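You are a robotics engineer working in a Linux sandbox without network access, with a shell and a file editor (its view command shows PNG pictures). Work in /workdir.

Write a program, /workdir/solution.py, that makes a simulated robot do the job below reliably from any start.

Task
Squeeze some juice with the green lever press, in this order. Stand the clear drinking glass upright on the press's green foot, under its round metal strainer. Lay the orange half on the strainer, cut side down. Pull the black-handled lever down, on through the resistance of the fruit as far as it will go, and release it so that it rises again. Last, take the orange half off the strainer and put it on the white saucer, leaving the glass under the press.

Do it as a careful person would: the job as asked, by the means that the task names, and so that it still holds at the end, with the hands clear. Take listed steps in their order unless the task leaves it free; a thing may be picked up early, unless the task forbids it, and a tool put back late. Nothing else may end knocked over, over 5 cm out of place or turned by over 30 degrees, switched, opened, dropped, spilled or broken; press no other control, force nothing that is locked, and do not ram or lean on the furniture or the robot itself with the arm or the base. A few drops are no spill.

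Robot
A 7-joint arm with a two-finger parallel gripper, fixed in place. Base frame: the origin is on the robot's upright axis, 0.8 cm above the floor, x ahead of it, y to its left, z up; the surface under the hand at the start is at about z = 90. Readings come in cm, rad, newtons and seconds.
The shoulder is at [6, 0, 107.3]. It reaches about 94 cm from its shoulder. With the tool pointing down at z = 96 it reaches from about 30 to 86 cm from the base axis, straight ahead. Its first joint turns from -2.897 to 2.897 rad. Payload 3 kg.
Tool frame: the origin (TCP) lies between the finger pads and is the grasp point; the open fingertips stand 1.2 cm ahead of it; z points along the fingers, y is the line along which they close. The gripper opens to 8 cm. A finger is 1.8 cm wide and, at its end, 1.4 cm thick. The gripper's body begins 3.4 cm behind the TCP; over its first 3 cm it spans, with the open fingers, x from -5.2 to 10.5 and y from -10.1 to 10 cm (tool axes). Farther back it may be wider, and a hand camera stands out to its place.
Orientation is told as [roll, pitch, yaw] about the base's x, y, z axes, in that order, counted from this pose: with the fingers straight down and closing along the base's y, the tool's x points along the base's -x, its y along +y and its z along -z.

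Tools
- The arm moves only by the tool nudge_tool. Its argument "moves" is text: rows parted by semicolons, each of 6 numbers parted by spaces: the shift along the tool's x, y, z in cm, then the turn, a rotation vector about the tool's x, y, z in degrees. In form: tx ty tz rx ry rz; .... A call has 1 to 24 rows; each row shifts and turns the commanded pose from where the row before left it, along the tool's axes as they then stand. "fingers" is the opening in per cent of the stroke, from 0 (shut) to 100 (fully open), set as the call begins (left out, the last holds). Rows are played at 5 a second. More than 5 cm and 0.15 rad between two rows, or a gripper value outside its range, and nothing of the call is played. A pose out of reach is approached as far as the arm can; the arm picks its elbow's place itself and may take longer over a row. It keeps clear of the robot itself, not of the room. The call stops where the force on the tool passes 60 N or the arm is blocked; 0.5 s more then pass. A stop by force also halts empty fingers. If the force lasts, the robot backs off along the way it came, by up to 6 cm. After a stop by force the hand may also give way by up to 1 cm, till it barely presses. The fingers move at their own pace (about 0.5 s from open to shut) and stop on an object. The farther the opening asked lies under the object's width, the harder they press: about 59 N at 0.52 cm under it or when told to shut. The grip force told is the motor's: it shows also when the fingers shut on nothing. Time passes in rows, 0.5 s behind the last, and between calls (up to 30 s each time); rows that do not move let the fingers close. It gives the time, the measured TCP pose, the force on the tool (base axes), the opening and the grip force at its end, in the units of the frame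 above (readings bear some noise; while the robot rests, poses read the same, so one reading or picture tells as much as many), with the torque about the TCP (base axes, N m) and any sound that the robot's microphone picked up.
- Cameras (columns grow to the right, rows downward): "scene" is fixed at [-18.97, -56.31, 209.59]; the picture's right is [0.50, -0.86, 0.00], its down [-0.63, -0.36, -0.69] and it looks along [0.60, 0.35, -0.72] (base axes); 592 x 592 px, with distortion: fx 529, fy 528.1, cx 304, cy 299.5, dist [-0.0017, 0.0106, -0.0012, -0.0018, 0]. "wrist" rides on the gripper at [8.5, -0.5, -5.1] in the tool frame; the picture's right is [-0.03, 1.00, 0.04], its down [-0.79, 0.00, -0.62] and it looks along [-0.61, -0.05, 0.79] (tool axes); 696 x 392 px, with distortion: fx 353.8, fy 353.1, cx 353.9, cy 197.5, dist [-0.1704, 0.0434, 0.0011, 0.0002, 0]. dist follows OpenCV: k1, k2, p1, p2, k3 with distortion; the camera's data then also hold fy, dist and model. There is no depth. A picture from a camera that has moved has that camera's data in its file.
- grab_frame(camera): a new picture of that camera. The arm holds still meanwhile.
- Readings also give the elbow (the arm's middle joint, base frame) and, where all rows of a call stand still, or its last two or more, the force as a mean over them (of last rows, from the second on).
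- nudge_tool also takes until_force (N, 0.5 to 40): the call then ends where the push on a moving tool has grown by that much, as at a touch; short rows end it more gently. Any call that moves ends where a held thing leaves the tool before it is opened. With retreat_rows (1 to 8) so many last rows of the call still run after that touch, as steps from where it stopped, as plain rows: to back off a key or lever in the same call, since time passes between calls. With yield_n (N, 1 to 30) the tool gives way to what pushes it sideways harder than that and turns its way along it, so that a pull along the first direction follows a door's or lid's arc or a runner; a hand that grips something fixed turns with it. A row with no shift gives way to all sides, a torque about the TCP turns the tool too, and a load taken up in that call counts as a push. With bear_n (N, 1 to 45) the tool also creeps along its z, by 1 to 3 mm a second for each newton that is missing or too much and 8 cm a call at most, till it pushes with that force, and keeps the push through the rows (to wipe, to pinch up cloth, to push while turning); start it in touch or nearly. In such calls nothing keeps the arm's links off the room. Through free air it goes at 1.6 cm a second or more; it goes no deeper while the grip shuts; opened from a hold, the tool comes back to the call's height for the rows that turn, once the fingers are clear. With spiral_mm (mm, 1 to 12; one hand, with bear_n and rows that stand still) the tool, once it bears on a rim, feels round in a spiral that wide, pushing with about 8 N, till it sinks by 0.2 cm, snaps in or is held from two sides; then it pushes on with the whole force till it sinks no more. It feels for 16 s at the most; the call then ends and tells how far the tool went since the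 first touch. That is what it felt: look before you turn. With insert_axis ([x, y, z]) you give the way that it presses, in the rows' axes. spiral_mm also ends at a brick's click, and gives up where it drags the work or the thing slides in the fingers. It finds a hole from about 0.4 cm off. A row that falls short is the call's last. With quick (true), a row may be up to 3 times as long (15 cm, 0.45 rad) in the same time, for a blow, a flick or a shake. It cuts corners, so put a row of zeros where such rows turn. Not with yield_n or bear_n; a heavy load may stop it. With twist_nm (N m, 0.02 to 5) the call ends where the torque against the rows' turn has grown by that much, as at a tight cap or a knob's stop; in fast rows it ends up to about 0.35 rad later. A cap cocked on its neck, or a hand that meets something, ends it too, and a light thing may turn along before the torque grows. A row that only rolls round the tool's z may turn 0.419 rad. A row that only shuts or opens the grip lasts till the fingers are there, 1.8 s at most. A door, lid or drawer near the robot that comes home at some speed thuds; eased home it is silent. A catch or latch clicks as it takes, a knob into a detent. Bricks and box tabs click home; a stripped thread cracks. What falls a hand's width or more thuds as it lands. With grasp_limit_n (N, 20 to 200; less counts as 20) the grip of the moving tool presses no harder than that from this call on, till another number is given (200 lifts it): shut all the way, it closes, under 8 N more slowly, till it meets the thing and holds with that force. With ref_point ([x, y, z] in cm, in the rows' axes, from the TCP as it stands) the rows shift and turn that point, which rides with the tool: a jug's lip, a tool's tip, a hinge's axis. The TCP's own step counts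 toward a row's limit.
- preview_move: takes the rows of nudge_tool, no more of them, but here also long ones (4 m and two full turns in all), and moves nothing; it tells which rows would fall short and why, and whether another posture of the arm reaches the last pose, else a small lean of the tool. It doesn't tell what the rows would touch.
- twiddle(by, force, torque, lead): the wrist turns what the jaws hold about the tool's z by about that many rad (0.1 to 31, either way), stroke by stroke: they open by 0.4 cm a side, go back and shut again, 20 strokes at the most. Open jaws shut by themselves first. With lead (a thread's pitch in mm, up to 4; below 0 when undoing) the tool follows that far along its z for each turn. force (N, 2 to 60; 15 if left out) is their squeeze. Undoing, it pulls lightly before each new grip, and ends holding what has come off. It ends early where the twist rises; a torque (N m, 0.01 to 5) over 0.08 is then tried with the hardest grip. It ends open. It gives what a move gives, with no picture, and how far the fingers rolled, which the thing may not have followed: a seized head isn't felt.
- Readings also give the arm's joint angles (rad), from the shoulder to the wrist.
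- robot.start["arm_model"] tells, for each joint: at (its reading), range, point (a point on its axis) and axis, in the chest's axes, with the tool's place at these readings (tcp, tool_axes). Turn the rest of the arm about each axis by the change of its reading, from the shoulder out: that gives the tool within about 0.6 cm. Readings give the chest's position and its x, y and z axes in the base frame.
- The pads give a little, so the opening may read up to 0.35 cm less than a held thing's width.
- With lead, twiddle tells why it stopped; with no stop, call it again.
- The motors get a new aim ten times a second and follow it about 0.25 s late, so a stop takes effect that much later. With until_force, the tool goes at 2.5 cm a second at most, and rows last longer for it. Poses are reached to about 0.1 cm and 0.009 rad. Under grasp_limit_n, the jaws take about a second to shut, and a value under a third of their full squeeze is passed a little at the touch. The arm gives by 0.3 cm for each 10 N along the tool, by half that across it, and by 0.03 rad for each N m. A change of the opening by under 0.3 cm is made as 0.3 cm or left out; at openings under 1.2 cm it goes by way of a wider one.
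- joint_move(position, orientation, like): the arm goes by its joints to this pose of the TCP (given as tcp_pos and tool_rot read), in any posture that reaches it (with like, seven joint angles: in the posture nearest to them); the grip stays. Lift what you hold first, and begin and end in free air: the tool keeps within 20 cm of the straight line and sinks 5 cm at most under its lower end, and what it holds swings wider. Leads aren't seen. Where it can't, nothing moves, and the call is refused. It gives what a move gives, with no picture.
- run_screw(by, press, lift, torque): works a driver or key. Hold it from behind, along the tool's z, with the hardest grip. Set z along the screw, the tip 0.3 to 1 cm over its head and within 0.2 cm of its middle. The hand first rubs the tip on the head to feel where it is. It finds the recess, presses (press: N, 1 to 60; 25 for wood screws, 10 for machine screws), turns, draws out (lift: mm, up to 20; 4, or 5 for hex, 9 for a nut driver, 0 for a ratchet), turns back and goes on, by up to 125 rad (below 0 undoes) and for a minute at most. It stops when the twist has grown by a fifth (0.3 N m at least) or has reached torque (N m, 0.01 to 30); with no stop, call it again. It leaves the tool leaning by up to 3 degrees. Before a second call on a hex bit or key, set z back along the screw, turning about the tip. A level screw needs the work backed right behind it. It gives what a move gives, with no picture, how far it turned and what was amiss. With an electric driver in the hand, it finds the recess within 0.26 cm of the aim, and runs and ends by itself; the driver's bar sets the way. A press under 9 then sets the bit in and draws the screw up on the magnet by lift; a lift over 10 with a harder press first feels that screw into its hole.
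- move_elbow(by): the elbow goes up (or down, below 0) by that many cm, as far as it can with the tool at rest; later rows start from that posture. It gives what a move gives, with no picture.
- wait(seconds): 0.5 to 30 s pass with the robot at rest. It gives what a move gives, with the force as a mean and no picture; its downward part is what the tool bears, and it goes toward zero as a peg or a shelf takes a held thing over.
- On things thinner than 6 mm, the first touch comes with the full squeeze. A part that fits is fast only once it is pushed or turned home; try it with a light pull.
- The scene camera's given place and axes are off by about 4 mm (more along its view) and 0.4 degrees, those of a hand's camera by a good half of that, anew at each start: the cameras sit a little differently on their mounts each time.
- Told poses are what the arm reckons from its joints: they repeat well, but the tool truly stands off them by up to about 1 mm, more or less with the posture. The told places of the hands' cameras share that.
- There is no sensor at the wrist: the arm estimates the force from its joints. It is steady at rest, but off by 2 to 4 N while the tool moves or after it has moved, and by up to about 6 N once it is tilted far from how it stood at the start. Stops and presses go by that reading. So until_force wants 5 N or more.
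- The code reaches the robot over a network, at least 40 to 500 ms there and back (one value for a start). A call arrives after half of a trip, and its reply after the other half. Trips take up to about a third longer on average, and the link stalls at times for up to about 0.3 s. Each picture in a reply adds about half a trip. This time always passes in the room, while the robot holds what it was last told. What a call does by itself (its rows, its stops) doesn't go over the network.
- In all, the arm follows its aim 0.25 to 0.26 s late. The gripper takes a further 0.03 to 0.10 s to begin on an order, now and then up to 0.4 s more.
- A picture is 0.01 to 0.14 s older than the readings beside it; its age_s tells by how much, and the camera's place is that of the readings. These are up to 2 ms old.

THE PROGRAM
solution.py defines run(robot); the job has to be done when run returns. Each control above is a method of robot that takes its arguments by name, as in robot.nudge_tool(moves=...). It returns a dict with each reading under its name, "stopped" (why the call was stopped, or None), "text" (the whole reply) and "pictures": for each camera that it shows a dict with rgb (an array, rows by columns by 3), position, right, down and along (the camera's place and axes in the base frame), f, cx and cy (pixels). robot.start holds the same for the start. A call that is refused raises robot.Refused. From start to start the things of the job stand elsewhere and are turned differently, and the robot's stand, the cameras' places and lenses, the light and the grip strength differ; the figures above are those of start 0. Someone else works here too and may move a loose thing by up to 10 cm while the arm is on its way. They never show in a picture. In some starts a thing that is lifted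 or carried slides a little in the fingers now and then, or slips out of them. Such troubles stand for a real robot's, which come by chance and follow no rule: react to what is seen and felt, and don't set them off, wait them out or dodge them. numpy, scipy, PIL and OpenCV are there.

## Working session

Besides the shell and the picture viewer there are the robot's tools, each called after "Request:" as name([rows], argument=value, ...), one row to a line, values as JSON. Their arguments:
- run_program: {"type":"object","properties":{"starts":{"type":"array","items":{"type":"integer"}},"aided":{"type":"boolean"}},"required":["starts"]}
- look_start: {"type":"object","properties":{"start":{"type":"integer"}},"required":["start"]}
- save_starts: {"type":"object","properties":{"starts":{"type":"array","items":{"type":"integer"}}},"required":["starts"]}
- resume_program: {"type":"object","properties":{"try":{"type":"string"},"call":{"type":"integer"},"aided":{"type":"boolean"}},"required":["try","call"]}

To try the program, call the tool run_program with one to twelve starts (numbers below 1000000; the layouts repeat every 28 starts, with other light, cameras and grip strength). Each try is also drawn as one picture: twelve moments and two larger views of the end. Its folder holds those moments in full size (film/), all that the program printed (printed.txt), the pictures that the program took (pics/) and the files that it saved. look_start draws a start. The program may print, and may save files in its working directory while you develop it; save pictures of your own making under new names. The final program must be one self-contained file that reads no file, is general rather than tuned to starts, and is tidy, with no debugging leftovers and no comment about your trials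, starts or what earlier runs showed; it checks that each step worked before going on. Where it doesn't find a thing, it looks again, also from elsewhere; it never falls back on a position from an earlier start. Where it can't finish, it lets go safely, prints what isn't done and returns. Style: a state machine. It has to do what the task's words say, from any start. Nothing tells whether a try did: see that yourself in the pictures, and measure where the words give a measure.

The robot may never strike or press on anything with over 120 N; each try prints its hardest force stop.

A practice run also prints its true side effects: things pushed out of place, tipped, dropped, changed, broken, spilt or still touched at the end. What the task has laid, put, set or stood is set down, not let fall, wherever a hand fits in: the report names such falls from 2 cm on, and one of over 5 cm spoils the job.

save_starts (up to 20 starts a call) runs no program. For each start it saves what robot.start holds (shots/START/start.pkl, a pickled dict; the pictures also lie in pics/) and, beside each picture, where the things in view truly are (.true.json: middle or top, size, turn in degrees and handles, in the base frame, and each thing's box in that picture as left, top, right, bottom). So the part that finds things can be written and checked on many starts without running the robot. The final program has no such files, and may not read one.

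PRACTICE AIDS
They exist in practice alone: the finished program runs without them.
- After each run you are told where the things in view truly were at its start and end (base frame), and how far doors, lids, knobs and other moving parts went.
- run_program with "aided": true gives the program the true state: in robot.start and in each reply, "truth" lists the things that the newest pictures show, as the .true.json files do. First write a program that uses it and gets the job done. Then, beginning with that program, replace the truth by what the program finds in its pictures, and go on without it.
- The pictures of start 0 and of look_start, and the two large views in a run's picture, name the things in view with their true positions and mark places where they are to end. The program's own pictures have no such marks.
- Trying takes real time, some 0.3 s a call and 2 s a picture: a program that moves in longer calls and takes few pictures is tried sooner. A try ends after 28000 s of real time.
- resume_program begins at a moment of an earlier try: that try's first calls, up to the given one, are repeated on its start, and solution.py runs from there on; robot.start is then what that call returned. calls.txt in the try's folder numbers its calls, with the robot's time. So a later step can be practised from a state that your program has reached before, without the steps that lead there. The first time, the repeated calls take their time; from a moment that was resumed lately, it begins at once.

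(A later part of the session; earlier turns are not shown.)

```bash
        route = self.plan([Route([shifted(pose, far * back + high * UP) for far, high in way]) for way in ways],
                          tuple(self.things))
        poses = route.poses if route else [shifted(pose, -length * pose.axes[:, 2]) for length in (5, 8)]
        self.arm.creep(poses[:1])
        self.arm.move(poses[1:], 2.0)

    def swing_lever(self, angle):
        """Take the hooked hand along the lever's arc to an angle."""
        for _ in range(4):
            now = lever_angle(relative(self.space.site, self.arm.aim))
            angles = np.linspace(now, angle, int(abs(angle - now) / (1.5 * DEG)) + 2)[1:]
            stopped = self.arm.glide([hook_pose(self.hook, each) for each in angles], 2.0)
            if not stopped:
                return
            if "left the tool" not in stopped:
                break
        raise Setback(stopped)

    def let_lever_go(self):
        """Let the lever rise with the hand, open the fingers near the top and draw them off."""
        self.swing_lever(2 * DEG)
        self.arm.open()
        self.arm.move([hook_pose(self.hook, 0, 1), hook_pose(self.hook, 0, 9)], 1.5)
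        self.hook = None

    # ------------------------------------------------------------ the states

    def find_press(self):
        """Find the press in the fixed camera's picture, drawing the hand in if it hides it."""
        pictures = [self.robot.start["pictures"]["scene"]]
        for _ in range(4):
            for picture in pictures:
                site = find_press(View(picture, picture_pose(picture)))
                if site:
                    self.space.site = site
                    if self.space.clearance(self.arm.q)[0] < 7:
                        self.arm.move([shifted(self.arm.pose, self.space.way_out(self.arm.q, self.arm.pose, 1.5))], 1.5)
                    return State.SURVEY
            point = self.arm.pose.point
            self.arm.glide([shifted(self.arm.pose, 4 * UP - 6 * ahead(np.arctan2(point[1], point[0])))], until_force=10)
            pictures = [self.robot.grab_frame(camera=camera)["pictures"][camera] for camera in ("scene", "wrist")]
        print("The press is not to be seen.")
        return State.GIVEN_UP

    def survey(self):
        """Look over the counter from several sides: fix the press frame and find the loose things."""
        views, unseen = [], ()
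        for x, y, z, heading, tilt in SURVEY_STATIONS + SPARE_STATIONS:
            routes = [Route([tool_pose([x + forth, y, z + up], (heading + turn) * DEG, (tilt + lean) * DEG)] * 2,
                            0.3 * (abs(forth) + up) + 0.1 * (abs(turn) + lean))
                      for forth, up, turn, lean in product((-4, 0, 4), (0, 4), (-20, 0, 20), (0, 10))]
            if not self.enter(routes):
                continue
            views.append(self.eyes.look())
            if len(self.eyes.foot_traces) < 4:
                self.eyes.register(views[-1])
            if len(views) >= len(SURVEY_STATIONS) and len(self.eyes.foot_traces) >= 2:
                if "glass" not in self.eyes.sizes:
                    self.eyes.measure_glass(views)
                unseen = [name for name in ("glass", "saucer", "orange") if not self.eyes.find(name, *views)]
                if not unseen:
                    return State.INSPECT if self.pulled and not self.squeezed else self.next_step()
        for name in unseen:
            self.things.pop(name, None)
        self.setbacks += 3
        raise Setback("not found: " + ", ".join(unseen or ["the foot of the press"]))

    def take_glass(self):
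        """Grip the glass across its outside: steeply to carry it, flat if it is on the foot already."""
        for _ in range(5):
            glass = self.things["glass"]
            flat = flat_glass_grip(glass, self.space.balls[-1, 1:])
            route, then = None, State.SLIDE_GLASS
            if glass.base[2] > 0:
                route = self.enter([Route(approach(flat, glass.base, heading, way)
                                          + slide(flat, grip_pose(flat, glass.base, heading), part * heading), 0.0, flat)
                                    for way in (BESIDE_GLASS, FAR_BESIDE_GLASS) for heading in headings(100)
                                    for part in (1, 0.6)], ("glass",))
            if not route:
                options = [(32 * DEG, ABOVE_GLASS), (32 * DEG, SLANT_TO_GLASS), (15 * DEG, ABOVE_GLASS),
                           (46 * DEG, BESIDE_GLASS), (flat.tilt, FAR_BESIDE_GLASS)]
                route, then = self.enter([Route(approach(glass_grip(glass, tilt), glass.base, heading, way),
                                                2.0 * rank, glass_grip(glass, tilt))
                                          for rank, (tilt, way) in enumerate(options) for heading in headings(120)],
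                                         ("glass",)), State.STAGE_GLASS
            if not route:
                raise Setback("the hand cannot get at the glass")
            offset = self.close_in("glass", route.poses[:2])
            if offset is None:
                continue
            poses = [shifted(pose, offset) for pose in route.poses[:5]]
            self.arm.creep(poses[2:4])
            if not self.eyes.sees_glass_walls() and not self.walls_doubted:
                self.walls_doubted = True
                self.arm.creep(poses[2:0:-1])
                self.arm.move(poses[:1])
                continue
            self.walls_doubted = False
            self.arm.creep(poses[4:])
            self.grasp("glass", route.detail, 40)
            return then
        raise Setback("the glass does not stay in one place")

    def stage_glass(self):
        """Carry the glass low to the front of the foot, and change to the flat grip there."""
        glass, grip = self.things["glass"], self.hold.grip
        flat = flat_glass_grip(glass, self.space.balls[-1, 1:])
        height = 0.7 if glass.base[2] > 0 else 2.1
        lifted = shifted(self.arm.pose, (FOOT_TOP + height - glass.base[2]) * UP)
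        routes = []
        for heading in headings(80):
            spot = before_spout(STAGING_DISTANCE, heading)
            landing = approach(grip, spot, heading, ((6, height), (0.7, height), (0, 0)))
            regrip = [grip_pose(glass_grip(glass, (grip.tilt + flat.tilt) / 2), spot, heading, 0.8),
                      *approach(flat, spot, heading, ((0.8, 0), (0, 0)))]
            routes += [Route([lifted, *pair, *landing, *regrip, *slide(flat, regrip[-1], heading)], cost)
                       for pair, cost in detours(lifted, landing[0], (0, 1.2, 4))]
        whole = self.plan(routes, ("glass",), slice(1, 5))
        route = whole or self.plan([route._replace(poses=route.poses[:6]) for route in routes], ("glass",), slice(1, 5))
        if not route:
            raise Setback("no free way to the foot for the glass")
        self.go(route.poses[:1], 1.0)
        self.go(route.poses[1:4], 2.0)
        self.arm.creep(route.poses[4:5])
        self.set_down(route.poses[5])
        if not whole:
            self.withdraw()
            return State.TAKE_GLASS
        self.arm.creep(route.poses[6:9])
        self.grasp("glass", flat, 40)
        return State.SLIDE_GLASS

    def slide_glass(self):
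        """Take the glass in the flat grip under the spout and stand it there."""
        heading = heading_of(self.arm.pose)
        routes = [Route(slide(self.hold.grip, self.arm.pose, part * heading), 5 - 5 * part) for part in (1, 0.8, 0.6)]
        route = self.plan(routes, ("glass",)) or routes[0]
        self.arm.creep(route.poses)
        self.set_down(shifted(route.poses[-1], -0.6 * UP))
        self.withdraw()
        return State.INSPECT

    def inspect(self):
        """Look at the press from the front: the glass, any juice in it, and the orange if it was loaded."""
        loaded = self.things["orange"].base[2] > STRAINER_TOP - 1
        unseen = ["glass"] + ["orange"] * loaded
        for side, up in ((0, 9.5), (-25, 7.5), (25, 11)):
            routes = [Route([grip_pose(ORANGE_GRIP, STRAINER_TOP * UP, heading, 13, up, 17 * DEG)] * 2,
                            5 * abs(heading - side * DEG)) for heading in headings(50)]
            if self.enter(routes):
                view = self.eyes.look()
                unseen = [name for name in unseen if not self.eyes.find(name, view)]
                self.squeezed |= self.pulled and self.eyes.sees_juice(view)
                if not unseen and self.squeezed == self.pulled:
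                    return self.next_step()
        self.pulled = self.squeezed or (self.pulled and bool(unseen))
        raise Setback("not seen at the press: " + ", ".join(unseen or ["juice"]))

    def take_orange(self):
        for _ in range(5):
            base = self.things["orange"].base
            way = ABOVE_STRAINER if base[2] > STRAINER_TOP - 1 else ABOVE_COUNTER
            route = self.enter([Route(approach(ORANGE_GRIP, base, heading, way), abs(heading))
                                for heading in headings(100)], ("orange",))
            if not route:
                raise Setback("the hand cannot get at the orange")
            offset = self.close_in("orange", route.poses[:2])
            if offset is not None:
                self.arm.creep([shifted(pose, offset) for pose in route.poses[2:]])
                self.grasp("orange", ORANGE_GRIP, 28)
                return State.SERVE_ORANGE if self.squeezed else State.LOAD_ORANGE
        raise Setback("the orange does not stay in one place")

    def carry_orange(self, base, stations, touching):
        """Carry the orange to the first of some stations above base; the poses of them all."""
        pose = self.arm.pose
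        back = -ahead(heading_of(pose))
        if np.hypot(*pose.point[:2]) < STRAINER_RADIUS:
            leaving = [shifted(pose, 3 * UP), shifted(pose, 5 * UP + 12 * back)]
        else:
            rise = max(base[2] + ORANGE_GRIP.height + 5 - pose.point[2], 0)
            leaving = [shifted(pose, min(rise, 3) * UP), shifted(pose, rise * UP)]
        routes = []
        for heading in headings(100):
            landing = approach(ORANGE_GRIP, base, heading, stations)
            routes += [Route(leaving + pair + landing, cost) for pair, cost in detours(leaving[-1], landing[0])]
        route = self.plan(routes, touching, slice(1, -1))
        if not route:
            raise Setback("no free way for the orange")
        self.go(route.poses[:1], 1.0)
        self.go(route.poses[1:5], 2.0)
        return route.poses[4:]

    def load_orange(self):
        poses = self.carry_orange(STRAINER_TOP * UP, ((12, 5), (3.5, 4.5), (0.5, 2.8), (0, 0)), ("orange",))
        self.go(poses[1:3], 1.2)
        self.set_down(poses[3])
        self.withdraw()
        return State.INSPECT

    def hook_lever(self):
        """Bring the palm against the handle from the side and close the fingers loosely behind it."""
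        hooks = [Hook(side * roll * DEG, facing)
                 for side, roll, facing in product((1, -1), (85, 95, 105, 120, 135), (1, -1))]
        route = self.enter([Route([hook_pose(hook, 0, 9)] + [hook_pose(hook, angle * DEG) for angle in range(0, 73, 6)],
                                  5 * abs(hook.top_roll), hook) for hook in hooks], ("lever",))
        if not route:
            raise Setback("the hand cannot follow the lever")
        self.hook = route.detail
        self.arm.creep([hook_pose(self.hook, 0, 1.2)])
        met = self.arm.touch(hook_pose(self.hook, 0, -1.5))
        self.arm.move([hook_pose(self.hook, 0)])
        self.arm.open(1.3)
        if not met or self.arm.opening > 2.1:
            raise Setback("the handle is not felt inside the fingers")
        return State.PULL_LEVER

    def pull_lever(self):
        """Pull the lever onto the fruit, then bear on it as hard as the arm may while the juice runs."""
        angle = 59 * DEG
        self.swing_lever(angle)
        for _ in range(2):
            self.arm.rest()
            while (lack := SQUEEZE_FORCE - np.linalg.norm(self.arm.force)) > 1 and angle < LEVER_TRAVEL + 6 * DEG:
                angle += np.clip(lack / 12, 0.2, 2.0) * DEG
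                if self.arm.glide([hook_pose(self.hook, angle)] * 3, 0.3):
                    break
            self.pulled |= lever_angle(self.arm.pose) > LEVER_TRAVEL - 6 * DEG and lack < 8
            self.arm.rest(20)
        return State.RELEASE_LEVER

    def release_lever(self):
        self.let_lever_go()
        if not self.pulled:
            raise Setback("the lever was not felt to bear on the fruit at the end of its way")
        view = self.eyes.look()
        handle = view.sample(view.brightness, view.project(lever_point(0, np.linspace(HANDLE_START + 1, HANDLE_END - 2, 20)))[None])
        print('DBG handle', np.percentile(handle - np.median(view.brightness), [10, 50, 90]))
        return State.INSPECT

    def serve_orange(self):
        for _ in range(5):
            poses = self.carry_orange(self.things["saucer"].base + SAUCER_FLOOR * UP, ABOVE_COUNTER, ("orange", "saucer"))
            offset = self.close_in("saucer", poses[:2])
            if offset is not None:
                self.go([shifted(poses[2], offset)], 1.2)
                self.set_down(shifted(poses[3], offset))
                self.withdraw()
                view = self.eyes.look()
                seen = self.eyes.find("saucer", view) and self.eyes.find("orange", view)
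                return State.INSPECT if seen else State.SURVEY
        raise Setback("the saucer does not stay in one place")

    def recover(self):
        """Let go safely: the lever is led up, and a held thing goes back to where it was taken."""
        if self.hook:
            self.let_lever_go()
        else:
            if self.hold and self.holding() and len(self.hold.way) > 1:
                way = self.hold.way[::-1]
                del self.hold.way[1:]
                self.arm.creep(way[:-1])
                self.set_down(way[-1])
            self.hold = None
            self.arm.open()
            self.withdraw()
        return State.SURVEY if self.setbacks < MOST_SETBACKS else State.GIVEN_UP


def run(robot):
    Job(robot).run()
EOF
cat > dev/spy.py <<'EOF'


import pickle, sys, time
class Spy:
    def __init__(s, robot):
        s.r=robot; s.start=robot.start; s.Refused=robot.Refused; s.T={}; s.log=[]; s.tag=''; s.note(robot.start,'start')
    def note(s,r,name):
        s.T.update({a['name']:a for a in r.get('truth') or []})
        s.log.append((name,s.tag,r))
        if r['stopped']: print('   STOP',name,r.get('time_s'),r['stopped'][:75],r.get('ft_force'))
        if r.get('heard'): print('   SOUND',r.get('time_s'),r['heard'])
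    def __getattr__(s,n):
        def f(**kw):
            try: r=getattr(s.r,n)(**kw)
            except s.Refused as e: print('   REFUSED',n,e); s.log.append((n,s.tag,{'refused':str(e)})); raise
            s.note(r,n); return r
        return f

def run(robot):
    np.set_printoptions(suppress=True,precision=2,linewidth=200)
    robot=Spy(robot); out=sys.stdout; sys.stdout=open('out.txt','w',buffering=1)
    job=Job(robot)
    def true(name):
        T=robot.T.get(dict(glass='juice glass',orange='orange half',saucer='saucer')[name])
        if T: return (np.array(T['centre'])-(1.4 if name=='orange' else T['size'][2]/2)*UP-job.space.site.point)@job.space.site.axes
    def wrap_state(n):
        f=getattr(job,n)
        def g():
            robot.tag=n; print(f"[{len(robot.log)}] {job.arm.reading['time_s']:.0f}s {n.upper()} tcp {job.arm.pose.point} h {heading_of(job.arm.pose)/DEG:.0f} w {job.arm.opening} F {job.arm.force.round(0)}"+(' angle %.1f'%(lever_angle(job.arm.pose)/DEG) if job.hook else '')); return f()
        setattr(job,n,g)
    for st in State:
        if hasattr(job,st.name.lower()): wrap_state(st.name.lower())
    def after(obj,n,say):
        f=getattr(obj,n)
        def g(*a,**k):
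            r=f(*a,**k); print(f'   [{len(robot.log)-1}]',n,*say(r,*a)); return r
        setattr(obj,n,g)
    sg=job.eyes.sightings; last=[]
    def sightings(n,v):
        r=list(sg(n,v)); last.append(max([round(float(x[0]),2) for x in r],default=0)); return r
    job.eyes.sightings=sightings
    def found(r,n,*v):
        o=[n,list(last)]; last.clear()
        if r: o.append(job.things[n].base)
        if true(n) is not None: o+=['err',job.things[n].base-true(n)] if r else ['MISSED true',true(n)]
        return o
    after(job.eyes,'find',found)
    after(job.eyes,'measure_glass',lambda r,v:[np.array(job.eyes.sizes.get('glass',0))*[2,1],robot.T.get('juice glass',{}).get('size'),'traces',len(job.eyes.foot_traces),'site',job.space.site.point+STRAINER_TOP*UP-robot.T.get('press strainer',{}).get('top',0),'mount',job.eyes.mount_error[:3]])
    after(job.eyes,'sees_glass_walls',lambda r:[r,np.array(getattr(job.eyes,'dbg',0))])
    after(job.eyes,'sees_juice',lambda r,v:[r])
    after(job.arm,'touch',lambda r,p:[r,job.arm.pose.point-p.point,job.arm.force.round(0),*([true(job.hold.name),robot.T['juice glass']['tilt']] if job.hold and robot.T else [])])
    after(job,'grasp',lambda r,n,g,f:[n,'tilt %.0f'%(g.tilt/DEG),job.arm.opening,job.arm.reading['gripper_force'],true(n)])
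    try: job.run()
    finally:
        pickle.dump(robot.log,open('log.pkl','wb')); sys.stdout=out
        print(''.join(l for l in open('out.txt') if l[0] not in ' [' and not l.startswith('DBG'))[-600:])
EOF
cat > dev/build.sh <<'EOF'
#!/bin/bash
cd /workdir
if [ "$1" = final ]; then cat src/*.py > solution.py; else cat src/*.py dev/spy.py > solution.py; fi
python3 -m py_compile solution.py && wc -l solution.py
EOF
chmod +x dev/build.sh; dev/build.sh
```

```text
1391 solution.py
```

```bash
cd /workdir && ls && wc -l src/*.py dev/*.py && cat src/00_head.py src/10_kin.py src/20_space.py
```

```text
__pycache__
dev
mont.py
pics
runs
shots
solution.py
src
src_old
start0
tab.py
tab2.py
v
   50 src/00_head.py
   52 src/10_kin.py
  289 src/20_space.py
  103 src/30_arm.py
  111 src/40_routes.py
  180 src/50_view.py
  126 src/60_eyes.py
  424 src/70_job.py
   41 dev/base0.py
   10 dev/grid.py
    4 dev/k0.py
   24 dev/levertest.py
   20 dev/lib.py
   20 dev/logs.py
   34 dev/meas.py
   16 dev/moves.py
   22 dev/plantest.py
  116 dev/proto.py
   56 dev/spy.py
 1698 total
"""Squeeze an orange half with the lever press: glass, orange, lever, saucer.

Lengths are in cm and angles in rad. Unless a name says otherwise, places are in the press
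frame: its origin is on the counter under the strainer, x points from there to the press's
column, and z is up. That frame is found anew by the cameras on every run.
"""
from collections import namedtuple
from enum import Enum, auto
from itertools import combinations, product

import cv2
import numpy as np
from scipy.ndimage import gaussian_filter, gaussian_filter1d
from scipy.optimize import least_squares
from scipy.sparse.csgraph import dijkstra
from scipy.spatial.transform import Rotation

DEG = np.pi / 180
UP = np.array([0.0, 0.0, 1.0])

# The robot, in its base frame and in its links' frames.
SHOULDER = np.array([6.0, 0.0, 107.3])
UPPER_ARM = np.array([8.25, 0.0, 31.6])
FOREARM = np.array([-8.25, 0.0, 38.4])
WRIST_TO_TCP = np.array([-8.8, 0.0, 20.7])
TOOL_DOWN = np.diag([-1.0, 1.0, -1.0])
FULL_OPENING = 8.0
PALM_DEPTH = 3.4
COUNTER_LEVEL = 90.0

# The press.
FOOT_FRONT, FOOT_BACK, FOOT_SIDE, FOOT_TOP = -10.5, 15.5, 10.0, 1.4
STRAINER_TOP, STRAINER_RADIUS = 21.5, 5.7
PIVOT = np.array([10.5, 0.0, 27.5])
LEVER_TRAVEL = 68 * DEG
HANDLE_START, HANDLE_END, HANDLE_RADIUS = 27.2, 36.5, 1.25

# The loose things.
ORANGE_RADIUS, ORANGE_HEIGHT = 3.6, 3.55
SAUCER_RADIUS, SAUCER_HEIGHT, SAUCER_FLOOR = 7.5, 1.9, 0.4
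GLASS_TAPER, RIM_LINE_INSET = 0.82, 0.16

Pose = namedtuple("Pose", "point axes")
Thing = namedtuple("Thing", "base radius height")


class Setback(Exception):
    """A step did not work out; the message says what was seen or felt."""


# ---------------------------------------------------------------- kinematics

def turn_about(axis, angle):
    """Rotation matrices about the x (0), y (1) or z (2) axis."""
    angle = np.asarray(angle, float)
    i, j = (axis + 1) % 3, (axis + 2) % 3
    m = np.zeros(angle.shape + (3, 3))
    m[..., axis, axis] = 1
    m[..., i, i] = m[..., j, j] = np.cos(angle)
    m[..., j, i] = np.sin(angle)
    m[..., i, j] = -np.sin(angle)
    return m


def wrap(angle):
    return (angle + np.pi) % (2 * np.pi) - np.pi


def link_frames(q):
    """Origins (n, 7, 3) and axes (n, 7, 3, 3) of the links; the last is the tool."""
    q = np.atleast_2d(q)
    axes = [turn_about(2, q[:, 0])]
    for joint in range(1, 7):
        axes.append(axes[-1] @ turn_about(2 - joint % 2, q[:, joint]))
    shoulder = np.broadcast_to(SHOULDER, (len(q), 3))
    elbow = shoulder + axes[2] @ UPPER_ARM
    wrist = elbow + axes[3] @ FOREARM
    tcp = wrist + axes[5] @ WRIST_TO_TCP
    return np.stack([shoulder] * 3 + [elbow, wrist, wrist, tcp], 1), np.stack(axes, 1)


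def postures(point, axes, q7):
    """Joint angles (4, n, 7) that reach a base-frame pose for given last joints; NaN where none."""
    link6 = axes @ turn_about(2, -q7)
    v = np.einsum("nji,j->ni", link6, SHOULDER - point) + WRIST_TO_TCP
    a, b = np.linalg.norm(UPPER_ARM), np.linalg.norm(FOREARM)
    found = []
    with np.errstate(invalid="ignore", divide="ignore"):
        q4 = (np.arccos(((v * v).sum(1) - a * a - b * b) / (2 * a * b))
              + np.arcsin(UPPER_ARM[0] / a) - np.arcsin(FOREARM[0] / b))
        u = -(turn_about(1, -q4) @ UPPER_ARM + FOREARM)
        for side in (1, -1):
            across = side * np.sqrt(u[:, 0] ** 2 - v[:, 1] ** 2)
            q6 = np.arctan2(across, u[:, 2]) - np.arctan2(v[:, 0], v[:, 2])
            q5 = np.arctan2(0, u[:, 0]) - np.arctan2(v[:, 1], across)
            m = link6 @ turn_about(1, -q6) @ turn_about(2, -q5) @ turn_about(1, -q4)
            for lean in (1, -1):
                q1 = np.arctan2(lean * m[:, 1, 2], lean * m[:, 0, 2])
                q2 = lean * np.arccos(np.clip(m[:, 2, 2], -1, 1))
                q3 = np.arctan2(lean * m[:, 2, 1], -lean * m[:, 2, 0])
                found.append(np.stack([q1, q2, q3, q4, wrap(q5), wrap(q6), q7], 1))
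    return np.array(found)


def tool_pose(point, heading, tilt):
    """The tool with its fingers closing level, tilted from straight down towards a heading."""
    return Pose(np.asarray(point, float), turn_about(2, heading) @ turn_about(1, -tilt) @ TOOL_DOWN)


def ahead(heading):
    return np.array([np.cos(heading), np.sin(heading), 0.0])


def shifted(pose, shift):
    return Pose(pose.point + shift, pose.axes)


def compose(frame, pose):
    """A pose given in a frame, told in that frame's parent."""
    return Pose(frame.point + pose.point @ frame.axes.T, frame.axes @ pose.axes)


def relative(frame, pose):
    """A pose given in a frame's parent, told in that frame."""
    return Pose((pose.point - frame.point) @ frame.axes, frame.axes.T @ pose.axes)


def between(start, end, step, turn_step):
    """Evenly spaced poses after start up to end; both may hold a batch of poses."""
    shift = end.point - start.point
    turn = Rotation.from_matrix(np.swapaxes(start.axes, -1, -2) @ end.axes).as_rotvec()
    count = int(np.ceil(max(np.linalg.norm(shift, axis=-1).max() / step,
                            np.linalg.norm(turn, axis=-1).max() / turn_step, 1)))
    return [Pose(start.point + shift * part, start.axes @ Rotation.from_rotvec(turn * part).as_matrix())
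            for part in np.arange(1, count + 1) / count]


def follow(q, target):
    """Postures after the least joint motion to nearby base-frame poses, and their misses."""
    for _ in range(3):
        origins, axes = link_frames(q)
        turn = Rotation.from_matrix(target.axes @ np.swapaxes(axes[:, 6], 1, 2)).as_rotvec()
        error = np.hstack([target.point - origins[:, 6], 30 * turn])
        hinges = np.stack([axes[:, joint, :, 2 - joint % 2] for joint in range(7)], 1)
        rates = np.concatenate([np.cross(hinges, origins[:, 6:] - origins), 30 * hinges], 2)
        weights = np.linalg.solve(np.swapaxes(rates, 1, 2) @ rates + np.eye(6), error[..., None])
        q = q + (rates @ weights)[..., 0]
    return q, np.linalg.norm(error, axis=1)


# ---------------------------------------------------------------- free space and planning

def ball_row(link, start, end, count, radius):
    return [(link, *centre, radius) for centre in np.linspace(start, end, count)]


# Balls (link, x, y, z, radius) that cover the robot; those of the arm include a margin.
ARM_BALLS = np.array(
    ball_row(2, (0, 0, 12), (3, 0, 26), 3, 7.5) + ball_row(3, (0, -4.5, 0), (0, 4.5, 0), 2, 8.5)
    + ball_row(4, (0, 0, -32), (0, 0, -22), 3, 7.5))
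HAND_BALLS = np.array(
    ball_row(4, (0, 4, -18), (0, 4, -18), 1, 6.2) + ball_row(4, (0, 7.5, -13), (0, 8.5, -5), 3, 4.7)
    + ball_row(4, (0, 0, 0), (0, 7.5, 0), 3, 6.3) + ball_row(5, (-4.4, 0, -1), (-4.4, 0, -1), 1, 6.2)
    + ball_row(6, (0, 0, -17), (0, 0, -25), 3, 5.4) + ball_row(6, (0, 0, -11), (0, 0, -14), 2, 4.5)
    + ball_row(6, (-1.8, -7, -12), (1.8, -7, -12), 2, 2.6)
    + ball_row(6, (0, -7.4, -8.6), (0, 7.4, -8.6), 5, 3.1)
    + ball_row(6, (0, -8, -5.3), (0, 8, -5.3), 7, 2.4)
    + ball_row(6, (-4.2, -0.6, -4.5), (-4.2, 0.6, -4.5), 2, 1.2)
    + ball_row(6, (-4.2, -0.6, -6.5), (-4.2, 0.6, -6.5), 2, 1.2)
    + ball_row(6, (4.5, 0, -8), (7, 0, -7), 2, 1.0)
    + ball_row(6, (0, -5.4, -2.2), (0, 5.4, -2.2), 2, 1.4)
    + ball_row(6, (0, -4.7, 0.3), (0, 4.7, 0.3), 2, 1.0))

# Rods (start, end, radius) of the robot's own column and camera mast, in the base frame.
OWN_COLUMN = [((3, 0, 70), (3, 0, 80), 11.0), ((6, 0, 80), (6, 0, 107), 7.5)]
OWN_MAST = [((-16, 18, 70), (-16, 18, 150), 3.5), ((-12, 13, 155), (-12, 24, 155), 9.0)]

# Boxes (x range, y range, z range) of the press, and keep-out zones of the counter's fittings.
FIXED_BOXES = np.array([
    [(FOOT_FRONT, FOOT_BACK), (-FOOT_SIDE, FOOT_SIDE), (-9, FOOT_TOP)],
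    [(7.8, 13.5), (-2.7, 2.7), (0, 29.5)],  # column
    [(-31.5, 40), (-150, 150), (-90, 0)],  # counter
    [(-36, 40), (-150, 150), (-90, -5)],  # drawers
    [(28, 60), (-150, 150), (0, 150)],  # wall
    [(-45, 40), (-150, -92), (-90, 150)],  # cabinet
    [(-20, 21), (31.2, 57), (-9, 3)],  # nut mill: tray
    [(-5.2, 21), (33.2, 56), (0, 37)],  # body
    [(-4.5, 19), (34.5, 54), (0, 57)],  # hopper
    [(-15.5, 0), (38, 50), (11, 31)],  # nozzle
    [(-31, 30), (48, 150), (0, 12)],  # jars
    [(-18, 30), (60, 150), (0, 66)],  # tanks
    [(-31, 30), (85, 150), (0, 28)],  # bottles
    [(-10.5, 16), (-51.5, -26), (-9, 2.2)],  # carbonator: foot
    [(5.5, 16), (-51.5, -27.5), (0, 23)],  # body
    [(6.5, 16), (-51.5, -34.5), (0, 35)],  # gas bottle
    [(-27, -8), (-85, -55), (0, 22)],  # bottles
], float)
# Joint moves also keep out of the layer in which loose things may stand.
TRAVEL_BOXES = np.vstack([FIXED_BOXES, [[(-31.5, 40), (-150, 150), (0, 10)]]])
FIXED_RODS = [((11.2, -38, 24), (-2.2, -38, 47), 2.5), ((3, -38, 32), (5, -38, 34), 4.5)]
STRAINER_DISCS = [Thing(low * UP, radius, STRAINER_TOP - low) for low, radius in
                  ((15.7, 0.8), (17.8, 2.0), (18.5, 3.2), (19.2, 4.4), (20.0, 5.8))]


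def lever_point(angle, radius):
    """The point of the lever's axis at a radius, with the lever pulled down by an angle."""
    slope = LEVER_TRAVEL - angle
    return PIVOT + np.multiply.outer(radius, [-np.cos(slope), 0.0, np.sin(slope)])


RAISED_LEVER = [(PIVOT, lever_point(0, HANDLE_END - 0.5), 1.6),
                ((2.7, -1.6, 39.2), (2.7, 1.6, 39.2), 1.6), ((3.8, -3, 36.4), (3.8, 3, 36.4), 1.6),
                ((4.9, -1.6, 33.4), (4.9, 1.6, 33.4), 1.6)]


def rod_distance(points, start, end, radius):
    start = np.asarray(start, np.float32)
    span = np.asarray(end, np.float32) - start
    offset = points - start
    part = np.clip((offset * span).sum(-1) / (span * span).sum(-1), 0, 1)
    return np.linalg.norm(offset - part[..., None] * span, axis=-1) - radius


def outside_distance(*overhangs):
    """Signed distance to a solid, from how far a point overhangs it along square directions."""
    outer = np.sqrt(sum(np.maximum(overhang, 0) ** 2 for overhang in overhangs))
    return outer + np.minimum(np.maximum.reduce(overhangs), 0)


Route = namedtuple("Route", "poses cost detail", defaults=(0.0, None))


class Space:
    """What stands around the robot, and ways through it."""

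    def __init__(self, limits, camera_mount):
        self.site = Pose(np.zeros(3), np.eye(3))
        self.limits = np.asarray(limits)
        self.things = {}
        camera = (6, *(camera_mount.point - 1.25 * camera_mount.axes[:, 2]), 1.9)
        self.balls = np.vstack([ARM_BALLS, HAND_BALLS, camera])
        self.random = np.random.default_rng(0)

    def ground(self, point):
        """The height of the surface that would bear a thing at a point, or None where there is none."""
        x, y, z = point
        if z > STRAINER_TOP - 1:
            return STRAINER_TOP if np.hypot(x, y) < STRAINER_RADIUS else None
        if FOOT_FRONT - 1.3 < x < FOOT_BACK + 1.3 and abs(y) < FOOT_SIDE + 1.3:
            return FOOT_TOP
        if ((FIXED_BOXES[..., 0] < [x, y, 1]) & (FIXED_BOXES[..., 1] > [x, y, 1])).all(1).any():
            return None
        return 0.0

    def ball_gaps(self, q, touching=(), load=(), boxes=FIXED_BOXES):
        """The gap round each ball at each posture, with load (balls in the tool frame) in the hand."""
        balls = np.vstack([self.balls] + [(6, *ball) for ball in load])
        origins, axes = link_frames(q)
        centres = np.concatenate(
            [origins[:, link, None] + balls[balls[:, 0] == link, 1:4] @ np.swapaxes(axes[:, link], 1, 2)
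             for link in range(2, 7)], 1).astype(np.float32)
        local = ((centres - self.site.point) @ self.site.axes).astype(np.float32)
        x, y, z = np.ascontiguousarray(np.moveaxis(local, -1, 0))
        gaps = [outside_distance(*(abs(v - float(low + high) / 2) - float(high - low) / 2
                                   for v, (low, high) in zip((x, y, z), box))) for box in boxes]
        discs = STRAINER_DISCS + [Thing(thing.base, thing.radius + 0.5, thing.height + 0.2)
                                  for name, thing in self.things.items() if name not in touching]
        gaps += [outside_distance(np.hypot(x - base[0], y - base[1]) - radius,
                                  abs(z - base[2] - height / 2) - height / 2)
                 for base, radius, height in discs]
        gaps += [rod_distance(local, *rod)
                 for rod in FIXED_RODS + ([] if "lever" in touching else RAISED_LEVER)]
        gaps += [rod_distance(centres, *rod) for rod in OWN_MAST]
        room = np.minimum.reduce(gaps)

        shoulder, side, upper = origins[:, :1], axes[:, 1, None, :, 1], axes[:, 2, None, :, 2]
        own = OWN_COLUMN + [(shoulder - 6.5 * side, shoulder + 6.5 * side, 7.0),
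                            (shoulder, shoulder + 18 * upper, 6.5)]
        hand = slice(len(ARM_BALLS) + 1, None)
        for rod in own:
            room[:, hand] = np.minimum(room[:, hand], rod_distance(centres[:, hand], *rod))
        return room - balls[:, 4]

    def clearance(self, q, touching=(), load=(), boxes=FIXED_BOXES):
        return self.ball_gaps(q, touching, load, boxes).min(1)

    def way_out(self, q, pose, doubt):
        """The straight shift that best frees the arm, if the room may stand off by doubt."""
        ways = np.array([way for way in product((-2, -1, 0, 1), (-2, -1, 0, 1, 2), (0, 1, 2)) if any(way)], float)
        ways /= np.linalg.norm(ways, axis=1, keepdims=True)
        errors = doubt * np.vstack([np.zeros(3), np.eye(3), -np.eye(3)])
        q = np.tile(q, (len(ways) * len(errors), 1))
        crowding, trouble = [], 0
        for length in np.arange(0, 15.1, 1.5):
            points = (pose.point + length * ways[:, None] + errors).reshape(-1, 3)
            q, miss = follow(q, compose(self.site, Pose(points, pose.axes)))
            crowding.append(np.log(np.exp(-self.ball_gaps(q) / 1.5).sum(1)).reshape(len(ways), -1))
            trouble += ((miss > 0.5) | (self.slack(q) < 0.03)).reshape(len(ways), -1).mean(1)
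        change = np.array(crowding[1:]) - crowding[0]
        return 15 * ways[(np.exp(change).mean((0, 2)) + trouble).argmin()]

    def slack(self, q):
        """How far each posture is from a joint's end, a stretched elbow or a folded wrist."""
        ends = np.minimum(q - self.limits[:, 0], self.limits[:, 1] - q).min(-1)
        return np.minimum.reduce([ends, q[..., 3] - 0.6, 2.4 - q[..., 5]])

    def strain(self, q, gap):
        """A cost that grows near obstacles and joint ends."""
        return 3 / (np.maximum(gap, 0) + 0.5) + 0.15 / (np.maximum(self.slack(q), 0) + 0.02)

    def entries(self, pose, near, count):
        """Up to count well spread postures for a pose, those nearest to a posture first."""
        q = postures(*compose(self.site, pose), np.arange(*self.limits[6], 0.03)).reshape(-1, 7)
        q = q[np.isfinite(q).all(1)]
        q = q[(self.slack(q) > 0.1) & (abs(q[:, 2]) < 2.2) & (abs(q[:, 1]) < 1.55)]
        chosen = []
        while len(q) and len(chosen) < count:
            chosen.append(q[np.linalg.norm(q - near, axis=1).argmin()])
            q = q[np.linalg.norm(q - chosen[-1], axis=1) > 0.5]
        return chosen

    def choose(self, routes, q_now, touching=(), load=(), loaded=slice(0), entries=0):
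        """The best route that the arm can follow, with the posture to begin it in.

        With entries, so many postures are tried for each route's first pose; without, routes
        begin where the arm is. The load is in the hand on the loaded legs.
        """
        starts = [(index, q) for index, route in enumerate(routes)
                  for q in (self.entries(route.poses[0], q_now, entries) if entries else [q_now])]
        if not starts:
            return None, None
        owner, first = (np.array(column) for column in zip(*starts))
        points = np.array([[pose.point for pose in route.poses] for route in routes])
        axes = np.array([[pose.axes for pose in route.poses] for route in routes])
        cost = np.array([route.cost for route in routes])[owner] + 0.3 * np.linalg.norm(first - q_now, axis=1)
        q, worst = first.copy(), np.zeros(len(first))
        alive = np.flatnonzero(self.clearance(q) > 1.5) if entries else np.arange(len(q))
        legs = range(points.shape[1] - 1)
        for leg in legs:
            if not len(alive):
                break
            members = alive
            ends = [Pose(points[owner[members], k], axes[owner[members], k]) for k in (leg, leg + 1)]
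            worst[:] = 0
            for pose in between(*ends, 2.5, 0.15):
                if not len(alive):
                    break
                rows = np.searchsorted(members, alive)
                moved, miss = follow(q[alive], compose(self.site, Pose(pose.point[rows], pose.axes[rows])))
                gap = self.clearance(moved, touching, load if leg in legs[loaded] else ())
                motion = np.linalg.norm(moved - q[alive], axis=1)
                cost[alive] += 0.3 * motion
                worst[alive] = np.maximum(worst[alive], self.strain(moved, gap))
                q[alive] = moved
                alive = alive[(gap > 0) & (miss < 0.1) & (motion < 0.5) & (self.slack(moved) > 0.06)]
            cost += 2 * worst / len(legs)
        if not len(alive):
            return None, None
        best = alive[cost[alive].argmin()]
        return routes[owner[best]], first[best]

    def joint_path(self, start, goal):
        """A short chain of postures from start to goal with free straight joint moves, or None."""
        ends = np.array([start, goal])
        end_gaps = self.clearance(ends, boxes=TRAVEL_BOXES) - 0.3

        def free(q):
            wanted = (end_gaps + 3 * np.linalg.norm(q[:, None] - ends, axis=2)).min(1)
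            return self.clearance(q, boxes=TRAVEL_BOXES) > np.minimum(wanted, 3.5)

        for spread in (0.4, 0.8, 1.2):
            parts = np.clip(self.random.uniform(-0.2, 1.2, (300, 1)), 0, 1)
            nodes = start + parts * (goal - start) + self.random.normal(0, np.linspace(0.05, spread, 300), (7, 300)).T
            nodes = np.vstack([ends, nodes[free(nodes) & (self.slack(nodes) > 0.15)]])
            lengths = np.linalg.norm(nodes[:, None] - nodes, axis=2)
            tested = np.zeros(lengths.shape, bool)
            for _ in range(250):
                onward = dijkstra(lengths ** 1.1, indices=1, return_predecessors=True)[1]
                if onward[0] < 0:
                    break
                chain = [0]
                while chain[-1] != 1:
                    chain.append(onward[chain[-1]])
                for a, b in zip(chain, chain[1:]):
                    if not tested[a, b]:
                        tested[a, b] = True
                        if not free(np.linspace(nodes[a], nodes[b], int(lengths[a, b] / 0.05) + 2)).all():
                            lengths[a, b] = lengths[b, a] = np.inf
                if np.isfinite(lengths[chain[:-1], chain[1:]]).all():
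                    return nodes[chain]
        return None
```

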